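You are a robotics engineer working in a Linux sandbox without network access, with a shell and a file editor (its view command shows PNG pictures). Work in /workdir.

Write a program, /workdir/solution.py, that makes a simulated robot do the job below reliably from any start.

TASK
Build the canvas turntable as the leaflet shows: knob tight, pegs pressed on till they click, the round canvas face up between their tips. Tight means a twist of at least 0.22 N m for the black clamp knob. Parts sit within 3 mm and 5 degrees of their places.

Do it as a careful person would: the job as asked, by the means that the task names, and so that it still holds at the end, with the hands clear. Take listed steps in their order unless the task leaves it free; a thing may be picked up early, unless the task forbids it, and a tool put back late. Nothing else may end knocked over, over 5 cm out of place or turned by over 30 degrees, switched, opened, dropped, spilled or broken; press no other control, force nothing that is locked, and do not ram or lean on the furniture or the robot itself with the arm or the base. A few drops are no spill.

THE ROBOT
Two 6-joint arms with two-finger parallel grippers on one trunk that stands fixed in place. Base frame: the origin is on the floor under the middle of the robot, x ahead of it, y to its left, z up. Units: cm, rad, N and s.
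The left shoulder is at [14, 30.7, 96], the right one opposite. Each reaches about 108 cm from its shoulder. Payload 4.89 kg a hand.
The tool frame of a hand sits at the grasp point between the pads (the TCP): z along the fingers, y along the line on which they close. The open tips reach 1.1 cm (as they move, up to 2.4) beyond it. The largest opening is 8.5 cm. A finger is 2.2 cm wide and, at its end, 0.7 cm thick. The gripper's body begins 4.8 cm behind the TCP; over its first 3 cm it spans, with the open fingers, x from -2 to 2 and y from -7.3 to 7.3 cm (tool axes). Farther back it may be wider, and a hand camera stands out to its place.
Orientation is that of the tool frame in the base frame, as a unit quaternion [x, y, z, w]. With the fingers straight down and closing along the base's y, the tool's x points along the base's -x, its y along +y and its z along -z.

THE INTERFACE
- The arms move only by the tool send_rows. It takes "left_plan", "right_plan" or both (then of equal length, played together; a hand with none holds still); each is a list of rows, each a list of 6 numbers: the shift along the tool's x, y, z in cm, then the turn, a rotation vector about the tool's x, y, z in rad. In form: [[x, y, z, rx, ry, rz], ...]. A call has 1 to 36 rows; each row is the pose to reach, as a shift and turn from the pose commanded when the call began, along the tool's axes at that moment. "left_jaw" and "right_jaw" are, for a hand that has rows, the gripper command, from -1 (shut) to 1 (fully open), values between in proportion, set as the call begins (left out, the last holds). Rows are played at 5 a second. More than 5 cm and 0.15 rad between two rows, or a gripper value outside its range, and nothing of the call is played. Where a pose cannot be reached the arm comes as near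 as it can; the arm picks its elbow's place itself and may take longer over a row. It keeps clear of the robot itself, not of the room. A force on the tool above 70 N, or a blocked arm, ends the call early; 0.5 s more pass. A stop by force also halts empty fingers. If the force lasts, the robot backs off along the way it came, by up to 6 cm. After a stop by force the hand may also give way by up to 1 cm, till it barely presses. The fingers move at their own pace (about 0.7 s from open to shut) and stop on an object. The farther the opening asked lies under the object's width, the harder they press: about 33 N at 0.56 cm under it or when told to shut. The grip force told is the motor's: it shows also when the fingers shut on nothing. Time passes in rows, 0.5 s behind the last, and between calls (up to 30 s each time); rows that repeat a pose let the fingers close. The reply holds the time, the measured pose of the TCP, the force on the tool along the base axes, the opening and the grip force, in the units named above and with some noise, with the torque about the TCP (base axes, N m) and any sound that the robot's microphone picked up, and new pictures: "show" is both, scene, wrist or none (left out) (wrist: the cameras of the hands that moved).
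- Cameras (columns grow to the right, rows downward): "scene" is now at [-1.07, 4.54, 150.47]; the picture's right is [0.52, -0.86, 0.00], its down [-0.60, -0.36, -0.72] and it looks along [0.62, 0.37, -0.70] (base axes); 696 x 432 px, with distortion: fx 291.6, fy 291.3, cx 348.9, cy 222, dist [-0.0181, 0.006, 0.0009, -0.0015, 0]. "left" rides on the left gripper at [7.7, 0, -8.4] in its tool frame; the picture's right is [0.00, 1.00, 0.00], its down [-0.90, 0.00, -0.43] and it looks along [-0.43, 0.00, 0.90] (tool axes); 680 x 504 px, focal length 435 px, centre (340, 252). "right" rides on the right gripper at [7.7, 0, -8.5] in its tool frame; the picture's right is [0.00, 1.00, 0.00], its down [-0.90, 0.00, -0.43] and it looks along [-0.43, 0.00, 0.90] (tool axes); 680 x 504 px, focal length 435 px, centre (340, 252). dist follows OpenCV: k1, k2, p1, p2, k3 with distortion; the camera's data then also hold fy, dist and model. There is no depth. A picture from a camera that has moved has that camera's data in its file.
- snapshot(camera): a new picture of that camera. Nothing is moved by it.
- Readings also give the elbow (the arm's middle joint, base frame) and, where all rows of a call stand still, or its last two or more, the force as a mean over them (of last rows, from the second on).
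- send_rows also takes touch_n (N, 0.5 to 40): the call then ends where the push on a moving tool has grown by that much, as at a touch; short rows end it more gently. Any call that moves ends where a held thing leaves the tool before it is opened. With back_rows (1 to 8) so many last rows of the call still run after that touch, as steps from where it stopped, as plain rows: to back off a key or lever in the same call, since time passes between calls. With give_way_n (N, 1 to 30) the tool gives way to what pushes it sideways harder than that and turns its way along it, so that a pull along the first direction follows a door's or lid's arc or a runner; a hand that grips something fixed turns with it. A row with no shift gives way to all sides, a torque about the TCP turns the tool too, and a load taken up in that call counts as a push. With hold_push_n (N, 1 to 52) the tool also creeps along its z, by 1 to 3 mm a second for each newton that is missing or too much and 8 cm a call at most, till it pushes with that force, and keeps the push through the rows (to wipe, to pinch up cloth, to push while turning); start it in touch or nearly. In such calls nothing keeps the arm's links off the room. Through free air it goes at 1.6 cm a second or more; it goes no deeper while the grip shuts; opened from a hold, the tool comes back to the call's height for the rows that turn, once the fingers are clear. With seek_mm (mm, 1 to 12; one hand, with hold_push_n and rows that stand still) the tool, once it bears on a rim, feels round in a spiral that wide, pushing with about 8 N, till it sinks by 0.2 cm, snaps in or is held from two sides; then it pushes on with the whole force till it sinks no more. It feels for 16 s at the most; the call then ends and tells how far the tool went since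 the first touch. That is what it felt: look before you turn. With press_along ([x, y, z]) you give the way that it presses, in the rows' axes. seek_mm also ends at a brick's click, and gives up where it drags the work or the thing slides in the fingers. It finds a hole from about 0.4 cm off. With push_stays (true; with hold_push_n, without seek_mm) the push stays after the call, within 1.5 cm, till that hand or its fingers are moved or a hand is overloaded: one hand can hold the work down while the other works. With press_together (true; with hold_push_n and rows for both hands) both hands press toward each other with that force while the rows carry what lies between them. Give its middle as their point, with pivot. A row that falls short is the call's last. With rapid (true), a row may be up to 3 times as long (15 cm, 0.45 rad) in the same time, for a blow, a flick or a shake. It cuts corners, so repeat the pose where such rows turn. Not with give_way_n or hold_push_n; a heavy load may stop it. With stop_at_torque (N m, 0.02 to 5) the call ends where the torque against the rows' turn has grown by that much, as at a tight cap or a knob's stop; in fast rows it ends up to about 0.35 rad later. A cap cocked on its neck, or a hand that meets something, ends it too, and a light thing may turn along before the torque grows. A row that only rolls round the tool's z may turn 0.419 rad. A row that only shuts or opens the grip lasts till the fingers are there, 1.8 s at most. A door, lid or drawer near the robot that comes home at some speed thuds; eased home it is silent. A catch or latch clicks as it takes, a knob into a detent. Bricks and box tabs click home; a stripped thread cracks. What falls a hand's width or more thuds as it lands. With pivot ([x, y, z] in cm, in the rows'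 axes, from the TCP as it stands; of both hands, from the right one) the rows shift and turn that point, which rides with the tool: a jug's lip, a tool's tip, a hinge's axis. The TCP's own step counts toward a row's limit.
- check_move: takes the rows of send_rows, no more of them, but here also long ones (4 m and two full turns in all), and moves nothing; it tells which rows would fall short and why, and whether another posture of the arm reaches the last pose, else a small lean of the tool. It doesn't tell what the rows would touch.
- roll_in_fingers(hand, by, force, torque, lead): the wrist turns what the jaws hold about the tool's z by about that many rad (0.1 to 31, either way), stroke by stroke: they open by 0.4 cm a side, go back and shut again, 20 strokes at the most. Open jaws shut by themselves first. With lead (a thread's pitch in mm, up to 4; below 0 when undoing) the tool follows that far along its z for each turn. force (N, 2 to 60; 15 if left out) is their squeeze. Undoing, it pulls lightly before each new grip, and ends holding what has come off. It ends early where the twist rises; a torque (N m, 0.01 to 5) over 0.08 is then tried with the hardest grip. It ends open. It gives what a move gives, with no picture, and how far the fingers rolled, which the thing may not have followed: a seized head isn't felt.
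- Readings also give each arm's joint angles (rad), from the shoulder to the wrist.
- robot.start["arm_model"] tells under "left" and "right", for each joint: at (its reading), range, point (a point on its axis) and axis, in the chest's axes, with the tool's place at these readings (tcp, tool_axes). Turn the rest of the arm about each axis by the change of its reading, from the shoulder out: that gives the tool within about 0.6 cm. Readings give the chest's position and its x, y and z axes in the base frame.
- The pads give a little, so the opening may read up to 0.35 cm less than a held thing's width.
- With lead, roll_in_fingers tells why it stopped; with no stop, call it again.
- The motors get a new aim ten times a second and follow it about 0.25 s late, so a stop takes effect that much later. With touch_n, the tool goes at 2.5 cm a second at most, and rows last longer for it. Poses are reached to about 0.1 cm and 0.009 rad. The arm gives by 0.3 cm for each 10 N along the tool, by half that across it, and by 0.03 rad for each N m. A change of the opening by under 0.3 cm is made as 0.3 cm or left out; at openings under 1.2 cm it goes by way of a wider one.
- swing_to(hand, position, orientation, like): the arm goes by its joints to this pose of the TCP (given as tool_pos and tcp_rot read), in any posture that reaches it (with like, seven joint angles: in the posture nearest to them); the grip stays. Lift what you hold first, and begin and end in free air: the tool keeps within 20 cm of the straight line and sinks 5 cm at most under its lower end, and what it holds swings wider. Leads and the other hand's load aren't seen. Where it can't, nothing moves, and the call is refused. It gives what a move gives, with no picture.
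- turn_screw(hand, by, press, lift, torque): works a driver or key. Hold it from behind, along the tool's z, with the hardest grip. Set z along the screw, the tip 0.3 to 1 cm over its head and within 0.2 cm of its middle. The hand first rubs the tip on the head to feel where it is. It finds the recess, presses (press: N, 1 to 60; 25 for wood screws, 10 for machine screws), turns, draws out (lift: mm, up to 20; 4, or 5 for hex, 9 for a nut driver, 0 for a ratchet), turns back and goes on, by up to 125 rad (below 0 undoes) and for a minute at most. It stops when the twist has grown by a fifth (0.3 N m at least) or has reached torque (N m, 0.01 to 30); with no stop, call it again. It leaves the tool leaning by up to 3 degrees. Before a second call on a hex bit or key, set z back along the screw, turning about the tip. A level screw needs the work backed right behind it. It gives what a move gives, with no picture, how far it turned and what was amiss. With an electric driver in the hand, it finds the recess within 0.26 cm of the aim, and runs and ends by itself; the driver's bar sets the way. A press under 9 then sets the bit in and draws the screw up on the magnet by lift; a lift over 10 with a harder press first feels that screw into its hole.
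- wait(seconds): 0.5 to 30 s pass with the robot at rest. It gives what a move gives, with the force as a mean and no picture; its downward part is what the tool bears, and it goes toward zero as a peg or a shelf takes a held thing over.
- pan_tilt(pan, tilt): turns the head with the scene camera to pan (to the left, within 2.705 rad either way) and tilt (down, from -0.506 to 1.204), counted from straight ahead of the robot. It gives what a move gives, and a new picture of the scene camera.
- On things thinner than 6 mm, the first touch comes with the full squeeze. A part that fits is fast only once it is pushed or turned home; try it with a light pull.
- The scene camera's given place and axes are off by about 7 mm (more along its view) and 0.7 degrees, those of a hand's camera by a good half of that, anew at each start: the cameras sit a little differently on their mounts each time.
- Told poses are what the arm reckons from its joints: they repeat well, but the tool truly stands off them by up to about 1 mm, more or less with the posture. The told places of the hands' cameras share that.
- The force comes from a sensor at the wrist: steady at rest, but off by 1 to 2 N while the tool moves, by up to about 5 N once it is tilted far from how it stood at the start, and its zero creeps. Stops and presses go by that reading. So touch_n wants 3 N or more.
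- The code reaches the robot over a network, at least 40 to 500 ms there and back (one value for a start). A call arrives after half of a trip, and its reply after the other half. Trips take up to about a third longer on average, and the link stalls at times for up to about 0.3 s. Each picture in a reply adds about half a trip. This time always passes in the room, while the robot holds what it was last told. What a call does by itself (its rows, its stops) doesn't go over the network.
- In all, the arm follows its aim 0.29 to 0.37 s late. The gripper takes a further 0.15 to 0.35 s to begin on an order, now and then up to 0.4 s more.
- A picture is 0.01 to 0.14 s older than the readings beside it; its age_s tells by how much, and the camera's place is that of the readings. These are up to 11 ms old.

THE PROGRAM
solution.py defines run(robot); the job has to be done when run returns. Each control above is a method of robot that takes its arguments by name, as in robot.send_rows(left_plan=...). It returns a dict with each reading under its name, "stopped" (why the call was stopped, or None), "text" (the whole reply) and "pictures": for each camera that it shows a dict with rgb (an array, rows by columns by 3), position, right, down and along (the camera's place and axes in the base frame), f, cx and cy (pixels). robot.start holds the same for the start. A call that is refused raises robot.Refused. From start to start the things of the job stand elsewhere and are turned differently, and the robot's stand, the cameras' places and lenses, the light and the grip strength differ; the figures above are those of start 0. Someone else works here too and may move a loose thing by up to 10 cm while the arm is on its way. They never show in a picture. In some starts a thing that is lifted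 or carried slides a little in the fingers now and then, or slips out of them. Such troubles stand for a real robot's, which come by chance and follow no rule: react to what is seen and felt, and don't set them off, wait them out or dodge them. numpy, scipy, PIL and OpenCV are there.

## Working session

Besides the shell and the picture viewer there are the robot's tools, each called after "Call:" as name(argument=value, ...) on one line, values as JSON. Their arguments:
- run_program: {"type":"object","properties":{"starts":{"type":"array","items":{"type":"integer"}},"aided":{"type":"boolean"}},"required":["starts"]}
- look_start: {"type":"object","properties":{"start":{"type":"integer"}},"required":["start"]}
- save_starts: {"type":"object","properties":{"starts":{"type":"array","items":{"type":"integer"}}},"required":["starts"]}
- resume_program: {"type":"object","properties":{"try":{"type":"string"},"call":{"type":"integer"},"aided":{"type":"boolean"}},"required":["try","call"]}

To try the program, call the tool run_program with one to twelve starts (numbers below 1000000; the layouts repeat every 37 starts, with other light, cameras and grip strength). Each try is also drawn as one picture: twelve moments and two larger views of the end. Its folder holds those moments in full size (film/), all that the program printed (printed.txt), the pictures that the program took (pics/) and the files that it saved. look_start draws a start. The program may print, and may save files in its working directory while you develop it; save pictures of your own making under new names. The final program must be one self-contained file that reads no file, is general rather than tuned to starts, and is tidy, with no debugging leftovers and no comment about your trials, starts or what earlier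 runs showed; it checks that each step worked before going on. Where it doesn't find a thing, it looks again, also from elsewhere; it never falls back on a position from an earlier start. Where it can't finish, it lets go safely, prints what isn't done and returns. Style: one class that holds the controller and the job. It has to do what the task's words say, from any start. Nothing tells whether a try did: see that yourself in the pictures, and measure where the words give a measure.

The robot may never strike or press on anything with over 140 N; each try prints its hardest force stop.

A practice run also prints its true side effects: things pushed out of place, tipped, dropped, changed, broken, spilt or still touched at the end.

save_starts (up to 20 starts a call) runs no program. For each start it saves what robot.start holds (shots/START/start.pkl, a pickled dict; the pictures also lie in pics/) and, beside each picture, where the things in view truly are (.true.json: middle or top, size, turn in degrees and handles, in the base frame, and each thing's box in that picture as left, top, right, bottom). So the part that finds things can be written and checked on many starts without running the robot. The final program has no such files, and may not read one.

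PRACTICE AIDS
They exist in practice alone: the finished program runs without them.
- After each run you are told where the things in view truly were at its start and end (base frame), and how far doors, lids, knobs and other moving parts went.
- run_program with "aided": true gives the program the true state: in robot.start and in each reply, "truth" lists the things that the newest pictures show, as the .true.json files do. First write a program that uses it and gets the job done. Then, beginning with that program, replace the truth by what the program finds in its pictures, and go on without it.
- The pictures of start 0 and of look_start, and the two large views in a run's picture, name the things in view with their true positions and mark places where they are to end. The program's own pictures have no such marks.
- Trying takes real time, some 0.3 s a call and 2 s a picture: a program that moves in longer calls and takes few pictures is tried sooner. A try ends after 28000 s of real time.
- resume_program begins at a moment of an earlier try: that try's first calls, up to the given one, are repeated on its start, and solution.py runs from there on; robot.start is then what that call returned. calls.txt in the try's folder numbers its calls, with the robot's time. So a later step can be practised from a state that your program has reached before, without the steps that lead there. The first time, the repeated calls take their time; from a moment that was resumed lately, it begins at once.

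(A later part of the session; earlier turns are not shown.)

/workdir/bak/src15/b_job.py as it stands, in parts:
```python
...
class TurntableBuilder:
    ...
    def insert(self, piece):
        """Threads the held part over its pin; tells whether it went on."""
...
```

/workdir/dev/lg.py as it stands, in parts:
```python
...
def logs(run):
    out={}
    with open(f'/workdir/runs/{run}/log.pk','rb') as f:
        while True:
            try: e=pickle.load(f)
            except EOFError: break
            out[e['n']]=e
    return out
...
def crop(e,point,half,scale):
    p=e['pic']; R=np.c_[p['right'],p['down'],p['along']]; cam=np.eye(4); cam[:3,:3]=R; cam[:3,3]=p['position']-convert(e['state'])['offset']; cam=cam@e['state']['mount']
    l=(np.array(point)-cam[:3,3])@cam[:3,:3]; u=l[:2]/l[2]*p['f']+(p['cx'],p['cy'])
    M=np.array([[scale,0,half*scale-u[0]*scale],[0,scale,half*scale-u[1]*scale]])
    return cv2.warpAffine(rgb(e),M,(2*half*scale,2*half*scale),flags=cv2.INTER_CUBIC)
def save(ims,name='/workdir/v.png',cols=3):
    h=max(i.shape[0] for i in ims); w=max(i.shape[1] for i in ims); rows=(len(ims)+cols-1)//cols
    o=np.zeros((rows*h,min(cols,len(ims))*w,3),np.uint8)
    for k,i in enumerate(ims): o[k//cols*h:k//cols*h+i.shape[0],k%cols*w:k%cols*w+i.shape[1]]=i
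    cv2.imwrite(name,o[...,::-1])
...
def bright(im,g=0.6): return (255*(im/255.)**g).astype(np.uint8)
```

```bash
cd /workdir; sed -n 400,690p src/a_vision.py; ls runs | tail -30; cat dev/u.sh; cat dev/mkres.py; cat dev/b31.py
```

```text
    best = (clear * middle ** 0.25 * np.exp(-0.5 * (offsets[1:-1] / reach) ** 2)).argmax(1)
    left, middle, right, clear = (a[np.arange(len(best)), best] for a in (left, middle, right, clear))
    between = 0.25 * (right - left) / np.maximum(2 * middle - left - right, 1e-6)
    return offsets[1:-1][best] + between.clip(-0.5, 0.5), clear


def fit(view, shape, pose, spread, reaches=(3, 2, 1.5, 1.5), others=()):
    """Refines a pose, which may be off by about `spread`; gives it with the share of edges found."""
    spread, total, support = np.asarray(spread, float), np.zeros(6), 0.0
    for reach in reaches:
        found = []
        for seen in (view, *others):
            pixels, normals, change = edge_samples(seen, shape, pose)
            if len(pixels) < 15:
                return pose, 0.0
            found.append((np.einsum("ni,nij->nj", normals, change) * spread,
                          *edge_offsets(seen, pixels, normals, reach)))
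        rows, offsets, clear = map(np.concatenate, zip(*found))
        step, misses = np.zeros(6), offsets
        for _ in range(5):
            weights = clear / (1 + (misses / (0.4 * reach)) ** 2) ** 2
            step = np.linalg.solve(rows.T @ (weights[:, None] * rows) + np.eye(6),
                                   rows.T @ (weights * offsets) - total)
            misses = offsets - rows @ step
        pose, total = nudged(pose, step * spread), total + step
        support = np.mean(clear * np.exp(-0.5 * (misses / 0.9) ** 2))
    return pose, support


def between_ends(view, pose):
    """The pose of the canvas seen edge-on, shifted in its plane to where its two ends show."""
    radius, thickness = 7.64, PARTS["canvas"].face[2]
    eye = carry(np.linalg.inv(pose), view.camera[:3, 3]) * (1, 1, 0)
    middle, half = np.arctan2(-eye[1], -eye[0]), np.arcsin(radius / np.linalg.norm(eye))
    offsets, heights = np.arange(-0.12, 0.12, 0.0005), np.linspace(0.05, thickness - 0.05, 40)
    ends = []
    for angles in (middle - half - offsets, middle + half + offsets):
        spots = eye + radius / np.tan(half) * np.c_[np.cos(angles), np.sin(angles), 0 * angles]
        pixels = project(view, carry(pose, spots + heights[:, None, None] * UP)).astype(np.float32)
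        strip = cv2.remap(24 * np.sqrt(view.smooth + 4), pixels, None, cv2.INTER_CUBIC,
                          borderMode=cv2.BORDER_REPLICATE)
        bands = strip.reshape(10, 4, -1, 3).mean(1)
        slopes = 4 * np.linalg.norm(gaussian_filter1d(bands, 2, axis=1, order=1), axis=2)
        clear = (slopes ** 2 / (slopes ** 2 + (1.5 * view.noise) ** 2)).mean(0)
        likely = clear * np.sqrt(np.sqrt(slopes).mean(0)) * np.exp(-0.5 * (offsets / 0.07) ** 2)
        ends.append(angles[likely.argmax()])
    return pose @ pose_of(eye + radius / np.sin((ends[1] - ends[0]) / 2) * unit(np.mean(ends)))


def face_colour(view, name, pose):
    """The share of a part's face that shows the part's colour, of what is in sight."""
    inner, outer, height = PARTS[name].face
    spots = np.array([(inner + share * (outer - inner)) * unit(angle) + height * UP
                      for share in (0.15, 0.35, 0.6) for angle in np.arange(0, 6.28, 0.3)])
    spots = carry(pose, spots)
    shown = in_sight(view, spots)
    if shown.mean() < 0.3:
        return 0.0
    columns, rows = project(view, spots[shown]).round().astype(int).T
    return painted(view, PARTS[name].colour)[rows, columns].mean()


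def likeness(view, name, pose):
    """How well a part's edges match; an arm's paint also has to fill its outline and end there."""
    part = PARTS[name]
    score = match(view, part.shape, pose)
    if name != "arm" or score < 0.1:
        return score
    corners = project(view, carry(pose, list(product(*zip(*part.shape.slabs[0][1:])))))
    inside = cv2.fillConvexPoly(np.zeros(view.colour.shape[:2], np.uint8),
                                cv2.convexHull(corners.round().astype(np.int32)), 1)
    around = cv2.dilate(inside, np.ones((21, 21), np.uint8)) > inside
    paint = painted(view, part.colour)
    return score + 0.7 * (paint[inside > 0].mean() - 2 * paint[around].mean())


def from_above(view, height, cell):
    """The picture laid flat on a level plane: the cells' places, and their pixels for cv2.remap."""
    eye = view.camera[:3, 3]
    drop = eye[2] - height
    middle = eye + 0.7 * drop * view.camera[:3, 2]
    ticks = np.arange(-0.9 * drop, 0.9 * drop, cell)
    places = np.dstack(np.broadcast_arrays(middle[0] + ticks, middle[1] + ticks[:, None], height))
    return places, project(view, places).astype(np.float32)


def round_guesses(view, name, base):
    """Poses at which a circle of the part's size, filled with its colour, shows."""
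    inner, outer, height = PARTS[name].face
    radius = 9 if outer < 2 else 14
    cell = outer / radius
    places, pixels = from_above(view, base + height, cell)
    blur = max(0.5 * cell * view.f / (view.camera[2, 3] - base), 0.3)
    flat = cv2.remap(cv2.GaussianBlur(view.smooth, (0, 0), blur), pixels, None, cv2.INTER_LINEAR,
                     borderMode=cv2.BORDER_REPLICATE)
    edges = edges_of(slopes_of(24 * np.sqrt(flat + 4)), view.noise)
    paint = cv2.remap(painted(view, PARTS[name].colour).astype(np.float32), pixels, None,
                      cv2.INTER_LINEAR)
    ticks = np.arange(-radius - 3, radius + 4)
    spots = ticks + 1j * ticks[:, None]
    rim = np.exp(-0.5 * (np.abs(spots) - radius) ** 2)
    rim = rim / rim.sum() * np.exp(2j * np.angle(spots))
    face = (np.abs(spots) >= inner / cell) & (np.abs(spots) < radius - 1)
    score = cv2.filter2D(edges.real, -1, rim.real) + cv2.filter2D(edges.imag, -1, rim.imag)
    score *= np.minimum(cv2.filter2D(paint, -1, face / face.sum()) / 0.6, 1)
    peaks = (score == maximum_filter(score, radius)) & (score > 0.2)
    return [upright(place - height * UP) for place in places[peaks][np.argsort(-score[peaks])[:7]]]


def arm_guesses(view, base):
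    """Poses, either way round, of the purple patches that have an arm's size."""
    places, pixels = from_above(view, base + 0.7, 0.1)
    paint = cv2.remap(painted(view, PARTS["arm"].colour).astype(np.uint8), pixels, None,
                      cv2.INTER_NEAREST)
    guesses = []
    for contour in cv2.findContours(paint, cv2.RETR_EXTERNAL, cv2.CHAIN_APPROX_SIMPLE)[0]:
        middle, sides, angle = cv2.minAreaRect(contour)
        if 72 < max(sides) < 96 and 17 < min(sides) < 36:
            yaw = np.radians(angle) + np.pi / 2 * (sides[1] > sides[0])
            middle = places[0, 0] + (0.1 * middle[0], 0.1 * middle[1], -0.7)
            guesses += [upright(middle - 0.9 * unit(way), way) for way in (yaw, yaw + np.pi)]
    return guesses


def detect(view, name, base, least=0.55):
    """The level parts of this kind at about this height, best first, each with its support."""
    shape, found = PARTS[name].shape, []
    for guess in arm_guesses(view, base) if name == "arm" else round_guesses(view, name, base):
        slack, twist = max(0.35, PARTS[name].face[1] / 12), 0.0
        if name == "platter":
            guess = sweep(view, shape, guess, [slack, slack, 0, 0, 0, 0])
            guess, slack, twist = best_turn(view, shape, guess), 0.2, 0.04
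        elif name == "arm":
            slack, twist = 0.5, 0.03
        pose = sweep(view, shape, guess, [slack, slack, 0, 0, 0, twist])
        pose, support = fit(view, shape, pose, [1, 1, 0.2, 0, 0, twist])
        if support > least and (name == "arm" or face_colour(view, name, pose) > 0.4):
            found.append((support, pose))
    distinct = []
    for support, pose in sorted(found, key=lambda entry: -entry[0]):
        if all(gap(pose[:3, 3], other[:3, 3]) > 2.1 for _, other in distinct):
            distinct.append((support, pose))
    return distinct


def patch_guesses(view, name, base, known):
    """Poses of a small part lying or leaning at each patch of its colour that isn't a known part's."""
    part, eye = PARTS[name], view.camera[:3, 3]
    places, pixels = from_above(view, base + 1, 0.15)
    paint = cv2.remap(painted(view, part.colour).astype(np.uint8), pixels, None, cv2.INTER_NEAREST)
    for shape, pose in view.blockers[:1] + known:
        back = np.linalg.inv(pose)
        behind = carry(back, eye + 3 * (places[paint > 0] - eye))
        paint[paint > 0] = ~hidden(shape, behind, carry(back, eye), 0.25)
    thinnest, widest_gap = (10, 1) if name == "knob" else (2, 15)
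    paint = cv2.morphologyEx(cv2.morphologyEx(paint, cv2.MORPH_OPEN, np.ones((thinnest, thinnest))),
                             cv2.MORPH_CLOSE, np.ones((widest_gap, widest_gap)))
    centre = np.mean(extent(part.shape, np.eye(4)), 0)
    contours = [contour for contour in cv2.findContours(paint, cv2.RETR_EXTERNAL, cv2.CHAIN_APPROX_SIMPLE)[0]
                if (150 if name in ("arm", "peg") else 25) < cv2.contourArea(contour) < 1500]
    guesses = []
    for contour in sorted(contours, key=cv2.contourArea)[-4:]:
        middle, sides, angle = cv2.minAreaRect(contour)
        middle = places[0, 0] + (0.15 * middle[0], 0.15 * middle[1], 0)
        long = np.radians(angle) + np.pi / 2 * (sides[1] > sides[0])
        if name == "arm":
            turns = [(long + yaw, pitch, roll) for yaw in (0, np.pi)
                     for roll in (0, 0.4, -0.4, 1.57, -1.57, 2.3, -2.3)
                     for pitch in (np.linspace(-0.6, 0.6, 7) if abs(roll) < 2 else (0,))]
        else:
            tilts = (0.1, 0.6, 1.2, 1.57, 1.9) if name == "peg" else (0.8, 1.2, 1.57)
            turns = [(long + yaw, tilt, 0) for tilt in tilts
                     for yaw in np.arange(0, 6.28, np.pi / (16 if tilt == 1.57 else 6))]
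        guesses += [pose_of(middle, Rotation.from_euler("ZYX", angles).as_matrix()) @ pose_of(-centre)
                    for angles in turns]
    return guesses


def slack_of(view, name, guess):
    """How far a guess may be off across the line of sight, along and about the part's axes."""
    sight = np.abs((guess[:3, 3] - view.camera[:3, 3]) @ guess[:3, :3])
    toward = sight == sight.max()
    shifts = {"arm": (1.0, 0.5, 0.5), "peg": 0.8, "knob": 1.2}.get(name, 0.7)
    return np.r_[shifts * ~toward, 0.08 * toward * (name == "arm")]


def detect_askew(view, name, known, hints):
    """Poses of a part that leans, stands on its edge or rests on something, the best first.

    known: the models and poses of other things that it mustn't be mistaken for; hints: likely poses.
    """
    part, found = PARTS[name], []
    free = [1, 1, 1, 0.15, 0.15, 0.1 * (name in ("arm", "platter"))]
    leans = [0 * UP] + [tilt * unit(way) for tilt in (0.15, 0.35, 0.55) for way in np.arange(0, 6.2, 0.79)]
    bases = (TABLE + 1.2, 78.0, 82.0) + (86.0,) * (name == "canvas")
    for base in (base for base in bases if base < view.camera[2, 3] - 8):
        guesses = patch_guesses(view, name, base, known) if part.face[1] < 5 else []
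        if name not in ("arm", "peg"):
            guesses += [turned(guess, lean, carry(guess, part.face[2] * UP))
                        for guess in round_guesses(view, name, base)[:2] for lean in leans]
        guesses = [sweep(view, part.shape, guess, slack_of(view, name, guess)) for guess in guesses + hints]
        for pose in sorted(guesses, key=lambda guess: -likeness(view, name, guess))[:5]:
            if name == "platter":
                pose = best_turn(view, part.shape, pose)
            pose, support = fit(view, part.shape, fit(view, part.shape, pose, free, (5, 4, 3, 2))[0], free)
            low, high = extent(part.shape, pose)
            faceless = name in ("arm", "peg") or name != "knob" and tilt_of(pose) > 0.7
            if (support > 0.45 and match(view, part.shape, pose) > 0.4 and low[2] > TABLE - 1.5
                    and all(gap((low + high) / 2, np.mean(extent(*other), 0)) > 1.4 for other in known)
                    and (faceless or face_colour(view, name, pose) > 0.4)):
                found.append(pose)
    return sorted(found, key=lambda pose: -likeness(view, name, pose))


def at_height(view, pose, height):
    """The pose shifted along the line of sight to this height."""
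    ray = pose[:3, 3] - view.camera[:3, 3]
    return pose_of(ray * (height - pose[2, 3]) / ray[2]) @ pose


def levelled(view, name, pose, height):
    """The pose of a part that is seen about here, if it lies level at this height."""
    guess = upright(np.r_[at_height(view, pose, height)[:2, 3], height], yaw_of(pose))
    return fit(view, PARTS[name].shape, guess, [1, 1, 0, 0, 0, 0.05 * (name in ("arm", "platter"))])[0]


def seen_twice(view, second, name, guesses):
    """The best pose for two pictures, from guesses made in the first, whose distance is unsure.

    A part is taken to lie level, and on the table or a board, unless another pose fits clearly better.
    The knob is taken to be upside down if that fits as well, since an upright one shows no hub.
    """
    part, found = PARTS[name], []
    free = [1, 1, 1, 0.15, 0.15, 0.1 * (name in ("arm", "platter"))]

    def worth(pose):
        return (likeness(view, name, pose) + likeness(second, name, pose)
                - 0.15 * pose[2, 2] * (name == "knob") - 0.3 * (extent(part.shape, pose)[0][2] < TABLE - 0.35))

    for guess in guesses:
        ray = guess[:3, 3] - view.camera[:3, 3]
        pose = max((pose_of(share * ray) @ guess for share in np.arange(-0.15, 0.15, 0.006)),
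                   key=lambda trial: match(second, part.shape, trial))
        for reaches in ((6, 5, 4, 3), (3, 2, 1.5, 1.5)):
            pose, _ = fit(view, part.shape, pose, free, reaches, [second])
        found.append(pose)
        if name == "knob" or name == "arm" and on_edge(pose):
            found.append(turned_over(name, pose))
    best = max(found, key=worth)
    options = [(0.0, best), (0.08, levelled(view, name, best, best[2, 3]))]
    options += [(0.14, levelled(view, name, pose, height)) for pose in (best, guesses[-1])
                for height in (part.rest, part.seat, BOARD, TABLE)]
    _, best = max(options, key=lambda option: option[0] + worth(option[1]))
    return flipped_if_bare(view, best) if name == "arm" else best


def on_edge(pose):
    """Whether an arm stands on a long edge, upright or leaning on its stud."""
    return abs(pose[2, 1]) > 0.6


def turned_over(name, pose):
    return turned(pose, np.pi * pose[:3, 0], carry(pose, PARTS[name].hold.middle))


def flipped_if_bare(view, pose):
    """An arm's pose, turned over if the picture shows plain paint where its stud would be."""
    stud = carry(pose, [(3.5, 0, height) for height in (1.3, 1.5, 1.7)])
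    if tilt_of(pose) < 0.8 and in_sight(view, stud).all():
        columns, rows = project(view, stud).round().astype(int).T
        if painted(view, PARTS["arm"].colour)[rows, columns].all():
            return turned_over("arm", pose)
    return pose


def match(view, shape, pose):
    """How well the picture's edges follow the model's, from -1 to 1."""
    pixels, normals, _ = edge_samples(view, shape, pose)
    if len(pixels) < 15:
        return -1.0
    columns, rows = pixels.round().astype(int).T
    return np.mean(((normals[:, 0] - 1j * normals[:, 1]) ** 2 * view.edges[rows, columns]).real)


def best_turn(view, shape, pose, period=np.pi / 2):
    """The pose turned about its own axis to where the model matches best."""
    turned = [pose @ upright((0, 0, 0), yaw) for yaw in np.arange(0, period, 0.04)]
    return max(turned, key=lambda trial: match(view, shape, trial))
031_start108
031_start110
031_start112
031_start113
031_start114
031_start115
032_start110
033_start120
033_start121
033_start122
033_start123
033_start124
033_start125
033_start126
033_start127
033_start128
033_start129
033_start130
033_start131
035_start121
036_start132
036_start133
036_start134
036_start135
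036_start136
036_start137
036_start138
036_start139
036_start140
036_start141
#!/bin/sh
# very compact trace: u.sh RUN FROM TO (call numbers)
awk -v a="$2" -v b="$3" '/^#/{n=substr($1,2)+0} n>=a&&n<=b{print}' runs/$1/trace.txt | grep "^    [fgsmwp]\|STOP\|stopped\|out of reach\|heard\|=====\|DROP\|push\|set_down\|make_room" | grep -v "follow\|LOOK\|ease_off" | sed 's/stopped in row [0-9]* (left hand)/STOP/; s/<add<attempt//; s/the force on the tool changed.*//; s/ j7 [-0-9.]*//; s/sup \[[^]]*\]//; s/left hand out of reach, approached as far as the arm can/OOR/; s/ t[0-9.]* / /; s/ Mz[-0-9.]*//; s/  */ /g' | cut -c1-150
"""usage: mkres.py RUN N body.py  -> builds solution.py that resumes with the builder state of look N (or stateN.pkl)"""
import sys, pickle, base64, os, subprocess
sys.path.insert(0,'/workdir/dev')
run,n,body=sys.argv[1],int(sys.argv[2]),sys.argv[3]
f=f'/workdir/runs/{run}/state{n}.pkl'
if os.path.exists(f): st=pickle.load(open(f,'rb'))
else:
    from lg import logs
    st=logs(run)[n]['state']
from lg import convert
convert(st)
open('/tmp/extra.py','w').write(f'''
BLOB={base64.b64encode(pickle.dumps(st))!r}
{open(body).read()}
def run(robot):
    import base64
    try:
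        p=Proxy(robot); p.n={n}
        b=TurntableBuilder.__new__(TurntableBuilder); b.__dict__.update(DEFAULTS); b.__dict__.update(pickle.loads(base64.b64decode(BLOB))); b.robot=p; STATE['b']=b
        b.take(p.wait(seconds=0.5)); body(b)
    except BaseException: say(traceback.format_exc()); print(traceback.format_exc()[-600:])
''')
subprocess.run(['./mk.sh','dev','/tmp/extra.py'],cwd='/workdir')
def body(b):
    for k in range(8):
        if b.attempt(b.to_do[0]): break
```

```bash
cd /workdir; sh dev/u.sh 036_start137 225 275; echo ------; sh dev/u.sh 036_start138 20 60; echo -----; sh dev/u.sh 036_start136 110 150; ls runs/036_start137 | head -30
```

```text
 seated ((ring 8.00 0.00 0.00)) -> True [([64.4, 47.1, 82.6], -50.0, 0)]
===== ring@227
 find (knob) -> P[82.67 19.71 74.9 ] yaw0.0 tilt0.0 ([82.6, 19.7, 75.8], -49.0, 0)
 grasp (knob) -> True 
 measure_grip (~) -> True grip [-0.03 0. 2.69] tilt [-0.1 -0.3] at [82.68 19.68 78.86] true ([82.6, 19.7, 79.8], -49.0, 0)
 DROP knob at row 5 of 14
#237 travel<look_at_turntable<thread n3 {'left_jaw': 0.13} l[73.93, 35.29, 92.62] F[-0.2, -0.5, 0.0] w4.79 heard: thud
===== knob FAILED@240
 find (knob) -> P[78.96 30.28 77.9 ] yaw-0.4 tilt23.7 ([79.3, 30.2, 77.1], -15.0, 124)
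 grasp (knob) -> False 
===== knob FAILED@251
 find (knob) -> P[78.91 30.09 78.02] yaw-4.7 tilt31.1 ([79.3, 30.2, 77.1], -15.0, 124)
 grasp (knob) -> False 
===== knob FAILED@260
 find (knob) -> P[78.83 30.12 78.07] yaw-5.3 tilt32.1 ([79.3, 30.2, 77.1], -15.0, 124)
 grasp (knob) -> False 
===== knob FAILED@269
 find (knob) -> P[78.95 30.11 77.98] yaw-5.0 tilt31.2 ([79.3, 30.2, 77.1], -15.0, 124)
------
 find (washer) -> P[41.38 81.62 75.7 ] yaw0.0 tilt0.0 ([41.5, 81.5, 75.9], -45.0, 0)
 grasp (washer) -> True 
 measure_grip (~) -> True grip [-0.02 0.04 2.23] tilt [-0.3 -0.1] at [41.37 81.65 79.7 ] true ([41.5, 81.5, 79.9], -45.0, 0)
 DROP washer at row 0 of 18
===== washer FAILED@32
 find (washer) -> P[36.41 83.23 74.53] yaw3.0 tilt0.0 ([36.6, 83.1, 74.7], -146.0, 164)
 grasp (washer) -> False 
===== washer FAILED@42
 find (washer) -> P[36.37 83.18 74.61] yaw2.0 tilt0.0 ([36.6, 83.1, 74.7], -146.0, 164)
 grasp (washer) -> False 
===== washer FAILED@50
 find (washer) -> P[36.43 83.17 74.43] yaw3.6 tilt18.0 ([36.6, 83.1, 74.7], -146.0, 164)
 grasp (washer) -> True 
-----
 find (arm) -> P[41.46 62.12 75.7 ] yaw-130.8 tilt0.0 ([40.8, 61.5, 76.6], -131.0, 0)
 grasp (arm) -> True 
 measure_grip (~) -> True grip [ 0. -0.04 2.42] tilt [-0.2 -0. ] at [41.51 62.13 79.75] true ([40.9, 61.5, 80.7], -131.0, 0)
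 DROP arm at row 6 of 12
#118 travel<look_at_turntable<thread n3 {'left_jaw': -0.32} l[58.74, 48.6, 94.1] F[0.3, 0.2, -0.4] w2.97 heard: thud
===== arm FAILED@121
 find (arm) -> P[53.05 52.83 75.08] yaw-125.6 tilt89.8 ([52.4, 52.2, 75.1], -125.0, 90)
 make_room (arm P[53.05 52.83 75.08] yaw-125.6 tilt89.8) -> False 
#130 move<grasp<add n10 {'touch_n': 5} l[53.28, 52.61, 79.1] F[-0.4, 1.0, 0.6] w1.68 STOP: 
 grasp (arm) -> False 
===== arm FAILED@134
 find (arm) -> P[53.73 52.34 75. ] yaw-125.5 tilt89.9 ([52.4, 52.2, 75.1], -125.0, 90)
 make_room (arm P[53.73 52.34 75. ] yaw-125.5 tilt89.9) -> False 
#141 move<grasp<add n9 {'touch_n': 5} l[53.29, 52.7, 78.98] F[-0.9, 1.2, 1.0] w1.47 STOP: 
 grasp (arm) -> False 
===== arm FAILED@145
 find (arm) -> P[53.71 52.33 75.01] yaw-125.6 tilt89.9 ([52.4, 52.2, 75.1], -125.0, 90)
 make_room (arm P[53.71 52.33 75.01] yaw-125.6 tilt89.9) -> False 
calls.txt
film
film.png
log.pk
pics
printed.txt
solution.py
state101.pkl
state110.pkl
state128.pkl
state146.pkl
state162.pkl
state173.pkl
state193.pkl
state211.pkl
state227.pkl
state240.pkl
state251.pkl
state260.pkl
state269.pkl
state278.pkl
state287.pkl
state296.pkl
state305.pkl
state314.pkl
state323.pkl
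state332.pkl
state341.pkl
state36.pkl
state45.pkl
```

```bash
cd /workdir; sh dev/u.sh 036_start132 395 490
```

```text
 seated ((peg 8.00 8.30 2.36)) -> True [([67.3, 61.9, 84.4], 22.0, 0), ([66.6, 28.7, 76.1], -178.0, 90), ([55.9, 59.3, 84.4], -76.0, 1), ([78.9, 15.8,
===== peg@400
 find (peg) -> P[78.95 15.79 74.9 ] yaw0.0 tilt0.0 ([78.9, 15.8, 77.2], -51.0, 0)
 grasp (peg) -> True 
 measure_grip (~) -> True grip [ 0.03 -0.02 3.35] tilt [0.1 0.3] at [78.91 15.74 78.92] true ([78.9, 15.8, 81.3], -50.0, 0)
 measure_grip (~) -> True grip [ 0.02 -0.02 3.35] tilt [0.1 0.3] at [62.19 53.72 91.21] true ([62.1, 53.7, 93.6], 17.0, 1)
 measure_grip (~) -> True grip [ 0.04 -0.03 3.35] tilt [0.1 0.3] at [58.41 47.79 83.53] true ([58.4, 47.8, 85.9], 17.0, 0)
#413 thread n16 {'touch_n': 4} l[58.48, 47.8, 85.93] F[0.5, 1.1, 1.1] w2.37 STOP: 
#414 push<work_down<add n5 {'hold_push_n': 10} l[58.5, 47.76, 85.58] F[-1.7, -3.4, 7.3] w2.37
 work_down (peg) -> True 82.23
#415 push<click_peg<add n6 {'hold_push_n': 28} l[58.54, 47.62, 84.9] F[-3.5, -5.3, 26.6] w2.37 heard: snap
 seated ((peg 8.00 8.30 3.93)) -> True [([67.2, 61.9, 84.4], 22.0, 0), ([66.6, 28.7, 76.1], -178.0, 90), ([55.8, 59.3, 84.4], -76.0, 1), ([58.5, 47.9,
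===== peg@421
 find (peg) -> P[66.55 30.15 76.39] yaw83.3 tilt84.3 ([66.6, 28.7, 76.1], -178.0, 90)
 grasp (peg) -> True 
 measure_grip (~) -> True grip [-2. -0.04 3.47] tilt [44.8 0.7] at [66.75 27.73 79.21] true ([66.8, 26.3, 79.2], -178.0, 90)
#433 CHECK can_reach<first_in_reach<set_down every row is in reach
#434 travel<set_down<add n30 l[70.06, 28.28, 81.56] F[1.0, 1.9, 2.7] w2.32
#435 move<set_down<add n14 {'touch_n': 4} l[70.05, 28.26, 79.54] F[0.4, 1.7, 3.6] w2.32 STOP: 
#436 set_opening<release<set_down n1 {'left_jaw': -0.11} l[70.05, 28.26, 79.54] F[1.1, 1.9, 2.5] w3.84
#437 move<set_down<add n6 l[74.04, 28.24, 82.65] F[0.0, 2.0, 2.7] w3.84
 set_down () -> None 
===== peg FAILED@439
 find (peg) -> P[68.58 28.29 75.83] yaw150.1 tilt0.0 ([68.6, 28.3, 77.3], 164.0, 180)
 grasp (peg) -> True 
 measure_grip (~) -> True grip [ 0. -0. 3.35] tilt [-0.3 -0.4] at [68.61 28.25 79.82] true ([68.5, 28.3, 81.2], 164.0, 180)
 measure_grip (~) -> True grip [-0. -0. 3.35] tilt [-0.3 -0.4] at [68.58 51.28 91.42] true ([68.5, 51.3, 92.8], 132.0, 180)
 measure_grip (~) -> True grip [0.01 0.01 3.35] tilt [-0.3 -0.4] at [69.91 50.51 83.6 ] true ([69.8, 50.5, 85.0], 132.0, 180)
#454 thread n16 {'touch_n': 4} l[69.91, 50.57, 86.95] F[-0.1, 0.9, 2.4] w2.32 STOP: 
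#455 push<work_down<add n5 {'hold_push_n': 10} l[69.89, 50.62, 86.88] F[0.5, 0.3, 11.2] w2.32
#456 push<work_down<add n5 {'hold_push_n': 10, 'seek_mm': 2} l[69.87, 50.63, 86.9] F[2.6, -1.2, 7.7] w2.32 the left tool went since the first touch: [
#457 push<work_down<add n5 {'hold_push_n': 10, 'seek_mm': 4} l[69.42, 50.75, 86.03] F[0.1, 0.3, 3.2] w2.32 the left tool went since the first touch: [
 work_down (peg) -> False 82.68
 measure_grip (~) -> True grip [-0.01 -0. 3.35] tilt [-0.3 -0.4] at [68.64 51.2 91.42] true ([68.6, 51.3, 92.8], 132.0, 179)
 measure_grip (~) -> True grip [-0.01 -0. 3.35] tilt [-0.3 -0.4] at [68.74 51.39 91.38] true ([68.7, 51.4, 92.8], 132.0, 180)
 measure_grip (~) -> True grip [0. 0.01 3.35] tilt [-0.3 -0.4] at [70.09 50.96 83.61] true ([70.0, 51.0, 85.0], 136.0, 180)
#465 thread n16 {'touch_n': 4} l[70.1, 50.97, 86.94] F[0.4, 0.1, 2.7] w2.32 STOP: 
#466 push<work_down<add n5 {'hold_push_n': 10} l[70.14, 51.0, 86.86] F[-0.3, 0.7, 9.5] w2.32
#467 push<work_down<add n5 {'hold_push_n': 10, 'seek_mm': 2} l[70.22, 51.19, 86.88] F[-0.3, 0.4, 6.5] w2.32 the left tool went since the first touch: 
#468 push<work_down<add n5 {'hold_push_n': 10, 'seek_mm': 4} l[69.68, 51.42, 85.98] F[-1.0, 0.8, 2.7] w2.32 the left tool went since the first touch: 
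 work_down (peg) -> False 82.63
 measure_grip (~) -> True grip [-0.01 -0. 3.35] tilt [-0.3 -0.4] at [68.79 51.51 91.41] true ([68.7, 51.5, 92.8], 136.0, 180)
 measure_grip (~) -> True grip [-0.01 -0. 3.35] tilt [-0.3 -0.4] at [69.05 51.89 91.37] true ([69.0, 51.9, 92.8], 136.0, 180)
 measure_grip (~) -> True grip [-0. 0.01 3.35] tilt [-0.3 -0.4] at [70.42 51.55 83.62] true ([70.4, 51.6, 85.0], 140.0, 180)
#476 thread n16 {'touch_n': 4} l[70.4, 51.54, 86.89] F[0.5, 0.1, 1.9] w2.32 STOP: 
#477 push<work_down<add n5 {'hold_push_n': 10} l[70.42, 51.51, 86.8] F[1.1, 0.5, 10.9] w2.32
#478 push<work_down<add n5 {'hold_push_n': 10, 'seek_mm': 2} l[70.48, 51.66, 86.81] F[-0.7, 0.8, 6.6] w2.32 the left tool went since the first touch: 
#479 push<work_down<add n5 {'hold_push_n': 10, 'seek_mm': 4} l[70.02, 51.79, 85.92] F[-0.1, 0.2, 2.2] w2.32 the left tool went since the first touch: 
 work_down (peg) -> False 82.57
 measure_grip (~) -> True grip [-0.01 0. 3.35] tilt [-0.3 -0.4] at [69.09 52.06 91.35] true ([69.0, 52.1, 92.8], 140.0, 180)
 measure_grip (~) -> True grip [-0.01 0. 3.35] tilt [-0.3 -0.4] at [69.23 52.39 91.42] true ([69.2, 52.4, 92.9], 140.0, 180)
 measure_grip (~) -> True grip [-0. 0.01 3.35] tilt [-0.3 -0.4] at [70.59 52.34 83.57] true ([70.5, 52.4, 85.0], 146.0, 179)
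#487 thread n16 {'touch_n': 4} l[70.64, 52.37, 86.79] F[0.2, -0.1, 2.2] w2.32 STOP: 
#488 push<work_down<add n5 {'hold_push_n': 10} l[70.64, 52.37, 86.71] F[-1.4, -0.1, 10.9] w2.32
#489 push<work_down<add n5 {'hold_push_n': 10, 'seek_mm': 2} l[70.72, 52.63, 86.74] F[0.0, -1.6, 8.7] w2.32 the left tool went since the first touch: 
#490 push<work_down<add n5 {'hold_push_n': 10, 'seek_mm': 4} l[70.22, 52.68, 85.86] F[-1.0, 0.3, 2.3] w2.32 the left tool went since the first touch: 
 work_down (peg) -> False 82.51
```

```bash
cd /workdir; cat dev/sh2.py; grep -n "LOOK" runs/036_start132/trace.txt | awk -F'[#: ]' '$3>421 && $3<450' | cut -c1-100; grep -n "LOOK" runs/036_start137/trace.txt | awk -F'[#: ]' '$3>238 && $3<262' | cut -c1-100; sh dev/u.sh 036_start138 50 120 | head -50
```

```text
import sys; sys.path.insert(0,'/workdir/dev')
from lg import *
ims=[]
for arg in sys.argv[1:]:
    run,ns=arg.split(':'); L=logs(run)
    for n in map(int,ns.split(',')):
        e=L[min((k for k in L if k>=n),default=max(L))]
        im=cv2.resize(bright(rgb(e),0.75),None,fx=0.62,fy=0.62,interpolation=cv2.INTER_AREA); cv2.putText(im,f"{run[-3:]} {e['n']} {e['where'][:22]}",(5,20),0,0.55,(0,255,0),2); ims.append(im)
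save(ims,cols=4)
610:#423 LOOK peer<find<grasp
612:#425 LOOK peer<settled<find
616:#428 LOOK grasp<add<attempt
621:#432 LOOK add<attempt
630:#439 LOOK look_at_turntable<attempt
634:#441 LOOK peer<find<grasp
636:#443 LOOK peer<settled<find
639:#445 LOOK grasp<add<attempt
644:#449 LOOK add<attempt
360:#240 LOOK look_at_turntable<attempt
364:#242 LOOK overlook<find<grasp
366:#244 LOOK peer<find<grasp
368:#246 LOOK peer<settled<find
372:#249 LOOK grasp<add<attempt
375:#251 LOOK look_at_turntable<attempt
379:#253 LOOK peer<find<grasp
381:#255 LOOK peer<settled<find
385:#258 LOOK grasp<add<attempt
388:#260 LOOK look_at_turntable<attempt
===== washer FAILED@50
 find (washer) -> P[36.43 83.17 74.43] yaw3.6 tilt18.0 ([36.6, 83.1, 74.7], -146.0, 164)
 grasp (washer) -> True 
 measure_grip (~) -> True grip [0.17 0.02 2.18] tilt [-31.8 0. ] at [37.17 82.43 78.21] true ([37.3, 82.3, 78.5], -147.0, 164)
#62 CHECK can_reach<first_in_reach<set_down every row is in reach
#63 travel<set_down<add n28 l[40.42, 81.16, 80.58] F[1.7, 0.5, 0.7] w3.48
#64 move<set_down<add n14 {'touch_n': 4} l[40.43, 81.15, 78.12] F[1.4, -0.1, 1.1] w3.48 STOP: 
#65 set_opening<release<set_down n1 {'left_jaw': 0.18} l[40.43, 81.15, 78.12] F[1.5, -0.2, 0.8] w5.0
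#66 move<set_down<add n6 l[37.98, 79.76, 82.23] F[1.3, 0.3, 0.6] w5.0
 set_down () -> None 
===== washer FAILED@68
 find (washer) -> P[40.96 81.71 75.7 ] yaw0.0 tilt0.0 ([41.2, 81.5, 76.2], 105.0, 157)
 grasp (washer) -> False 
===== washer FAILED@74
 find (washer) -> P[41.13 81.6 75.7 ] yaw0.0 tilt0.0 ([41.2, 81.5, 76.2], 105.0, 157)
 grasp (washer) -> False 
===== washer FAILED@80
 find (washer) -> P[41. 81.71 75.7 ] yaw0.0 tilt0.0 ([41.2, 81.5, 76.2], 105.0, 157)
 grasp (washer) -> False 
===== washer FAILED@86
 find (washer) -> P[41.14 81.6 75.7 ] yaw0.0 tilt0.0 ([41.2, 81.5, 76.2], 105.0, 157)
 grasp (washer) -> False 
===== washer FAILED@92
 find (washer) -> P[41.04 81.69 75.7 ] yaw0.0 tilt0.0 ([41.2, 81.5, 76.2], 105.0, 157)
 grasp (washer) -> False 
===== washer FAILED@98
 find (washer) -> P[41.02 81.69 75.7 ] yaw0.0 tilt0.0 ([41.2, 81.5, 76.2], 105.0, 157)
 grasp (washer) -> False 
===== washer FAILED@104
 find (washer) -> P[41.11 81.59 75.7 ] yaw0.0 tilt0.0 ([41.2, 81.5, 76.2], 105.0, 157)
 grasp (washer) -> False 
===== washer FAILED@110
 find (washer) -> P[41.04 81.7 75.7 ] yaw0.0 tilt0.0 ([41.2, 81.5, 76.2], 105.0, 157)
 grasp (washer) -> False 
===== washer FAILED@116
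```

```bash
cd /workdir; cat > dev/t50.py <<'E'
import sys; sys.path.insert(0,'/workdir/dev')
from lg import *
ims=[]
for run,ns,pt in (('036_start132',(423,425,441,443),None),('036_start137',(244,246,249),(79.3,30.2,77.1)),('036_start138',(70,72,78),(41.2,81.5,76.2))):
    L=logs(run)
    for n in ns:
        e=L[min(k for k in L if k>=n)]
        p=pt or ((66.6,28.7,76.1) if n<430 else (68.6,28.3,77.3))
        im=bright(crop(e,p,90,2),0.7); cv2.putText(im,f"{run[-3:]} {e['n']} {e['where'][:22]}",(5,20),0,0.55,(0,255,0),2); ims.append(im)
save(ims,cols=4)
E
python3 dev/t50.py
```

```text
(no output)
```

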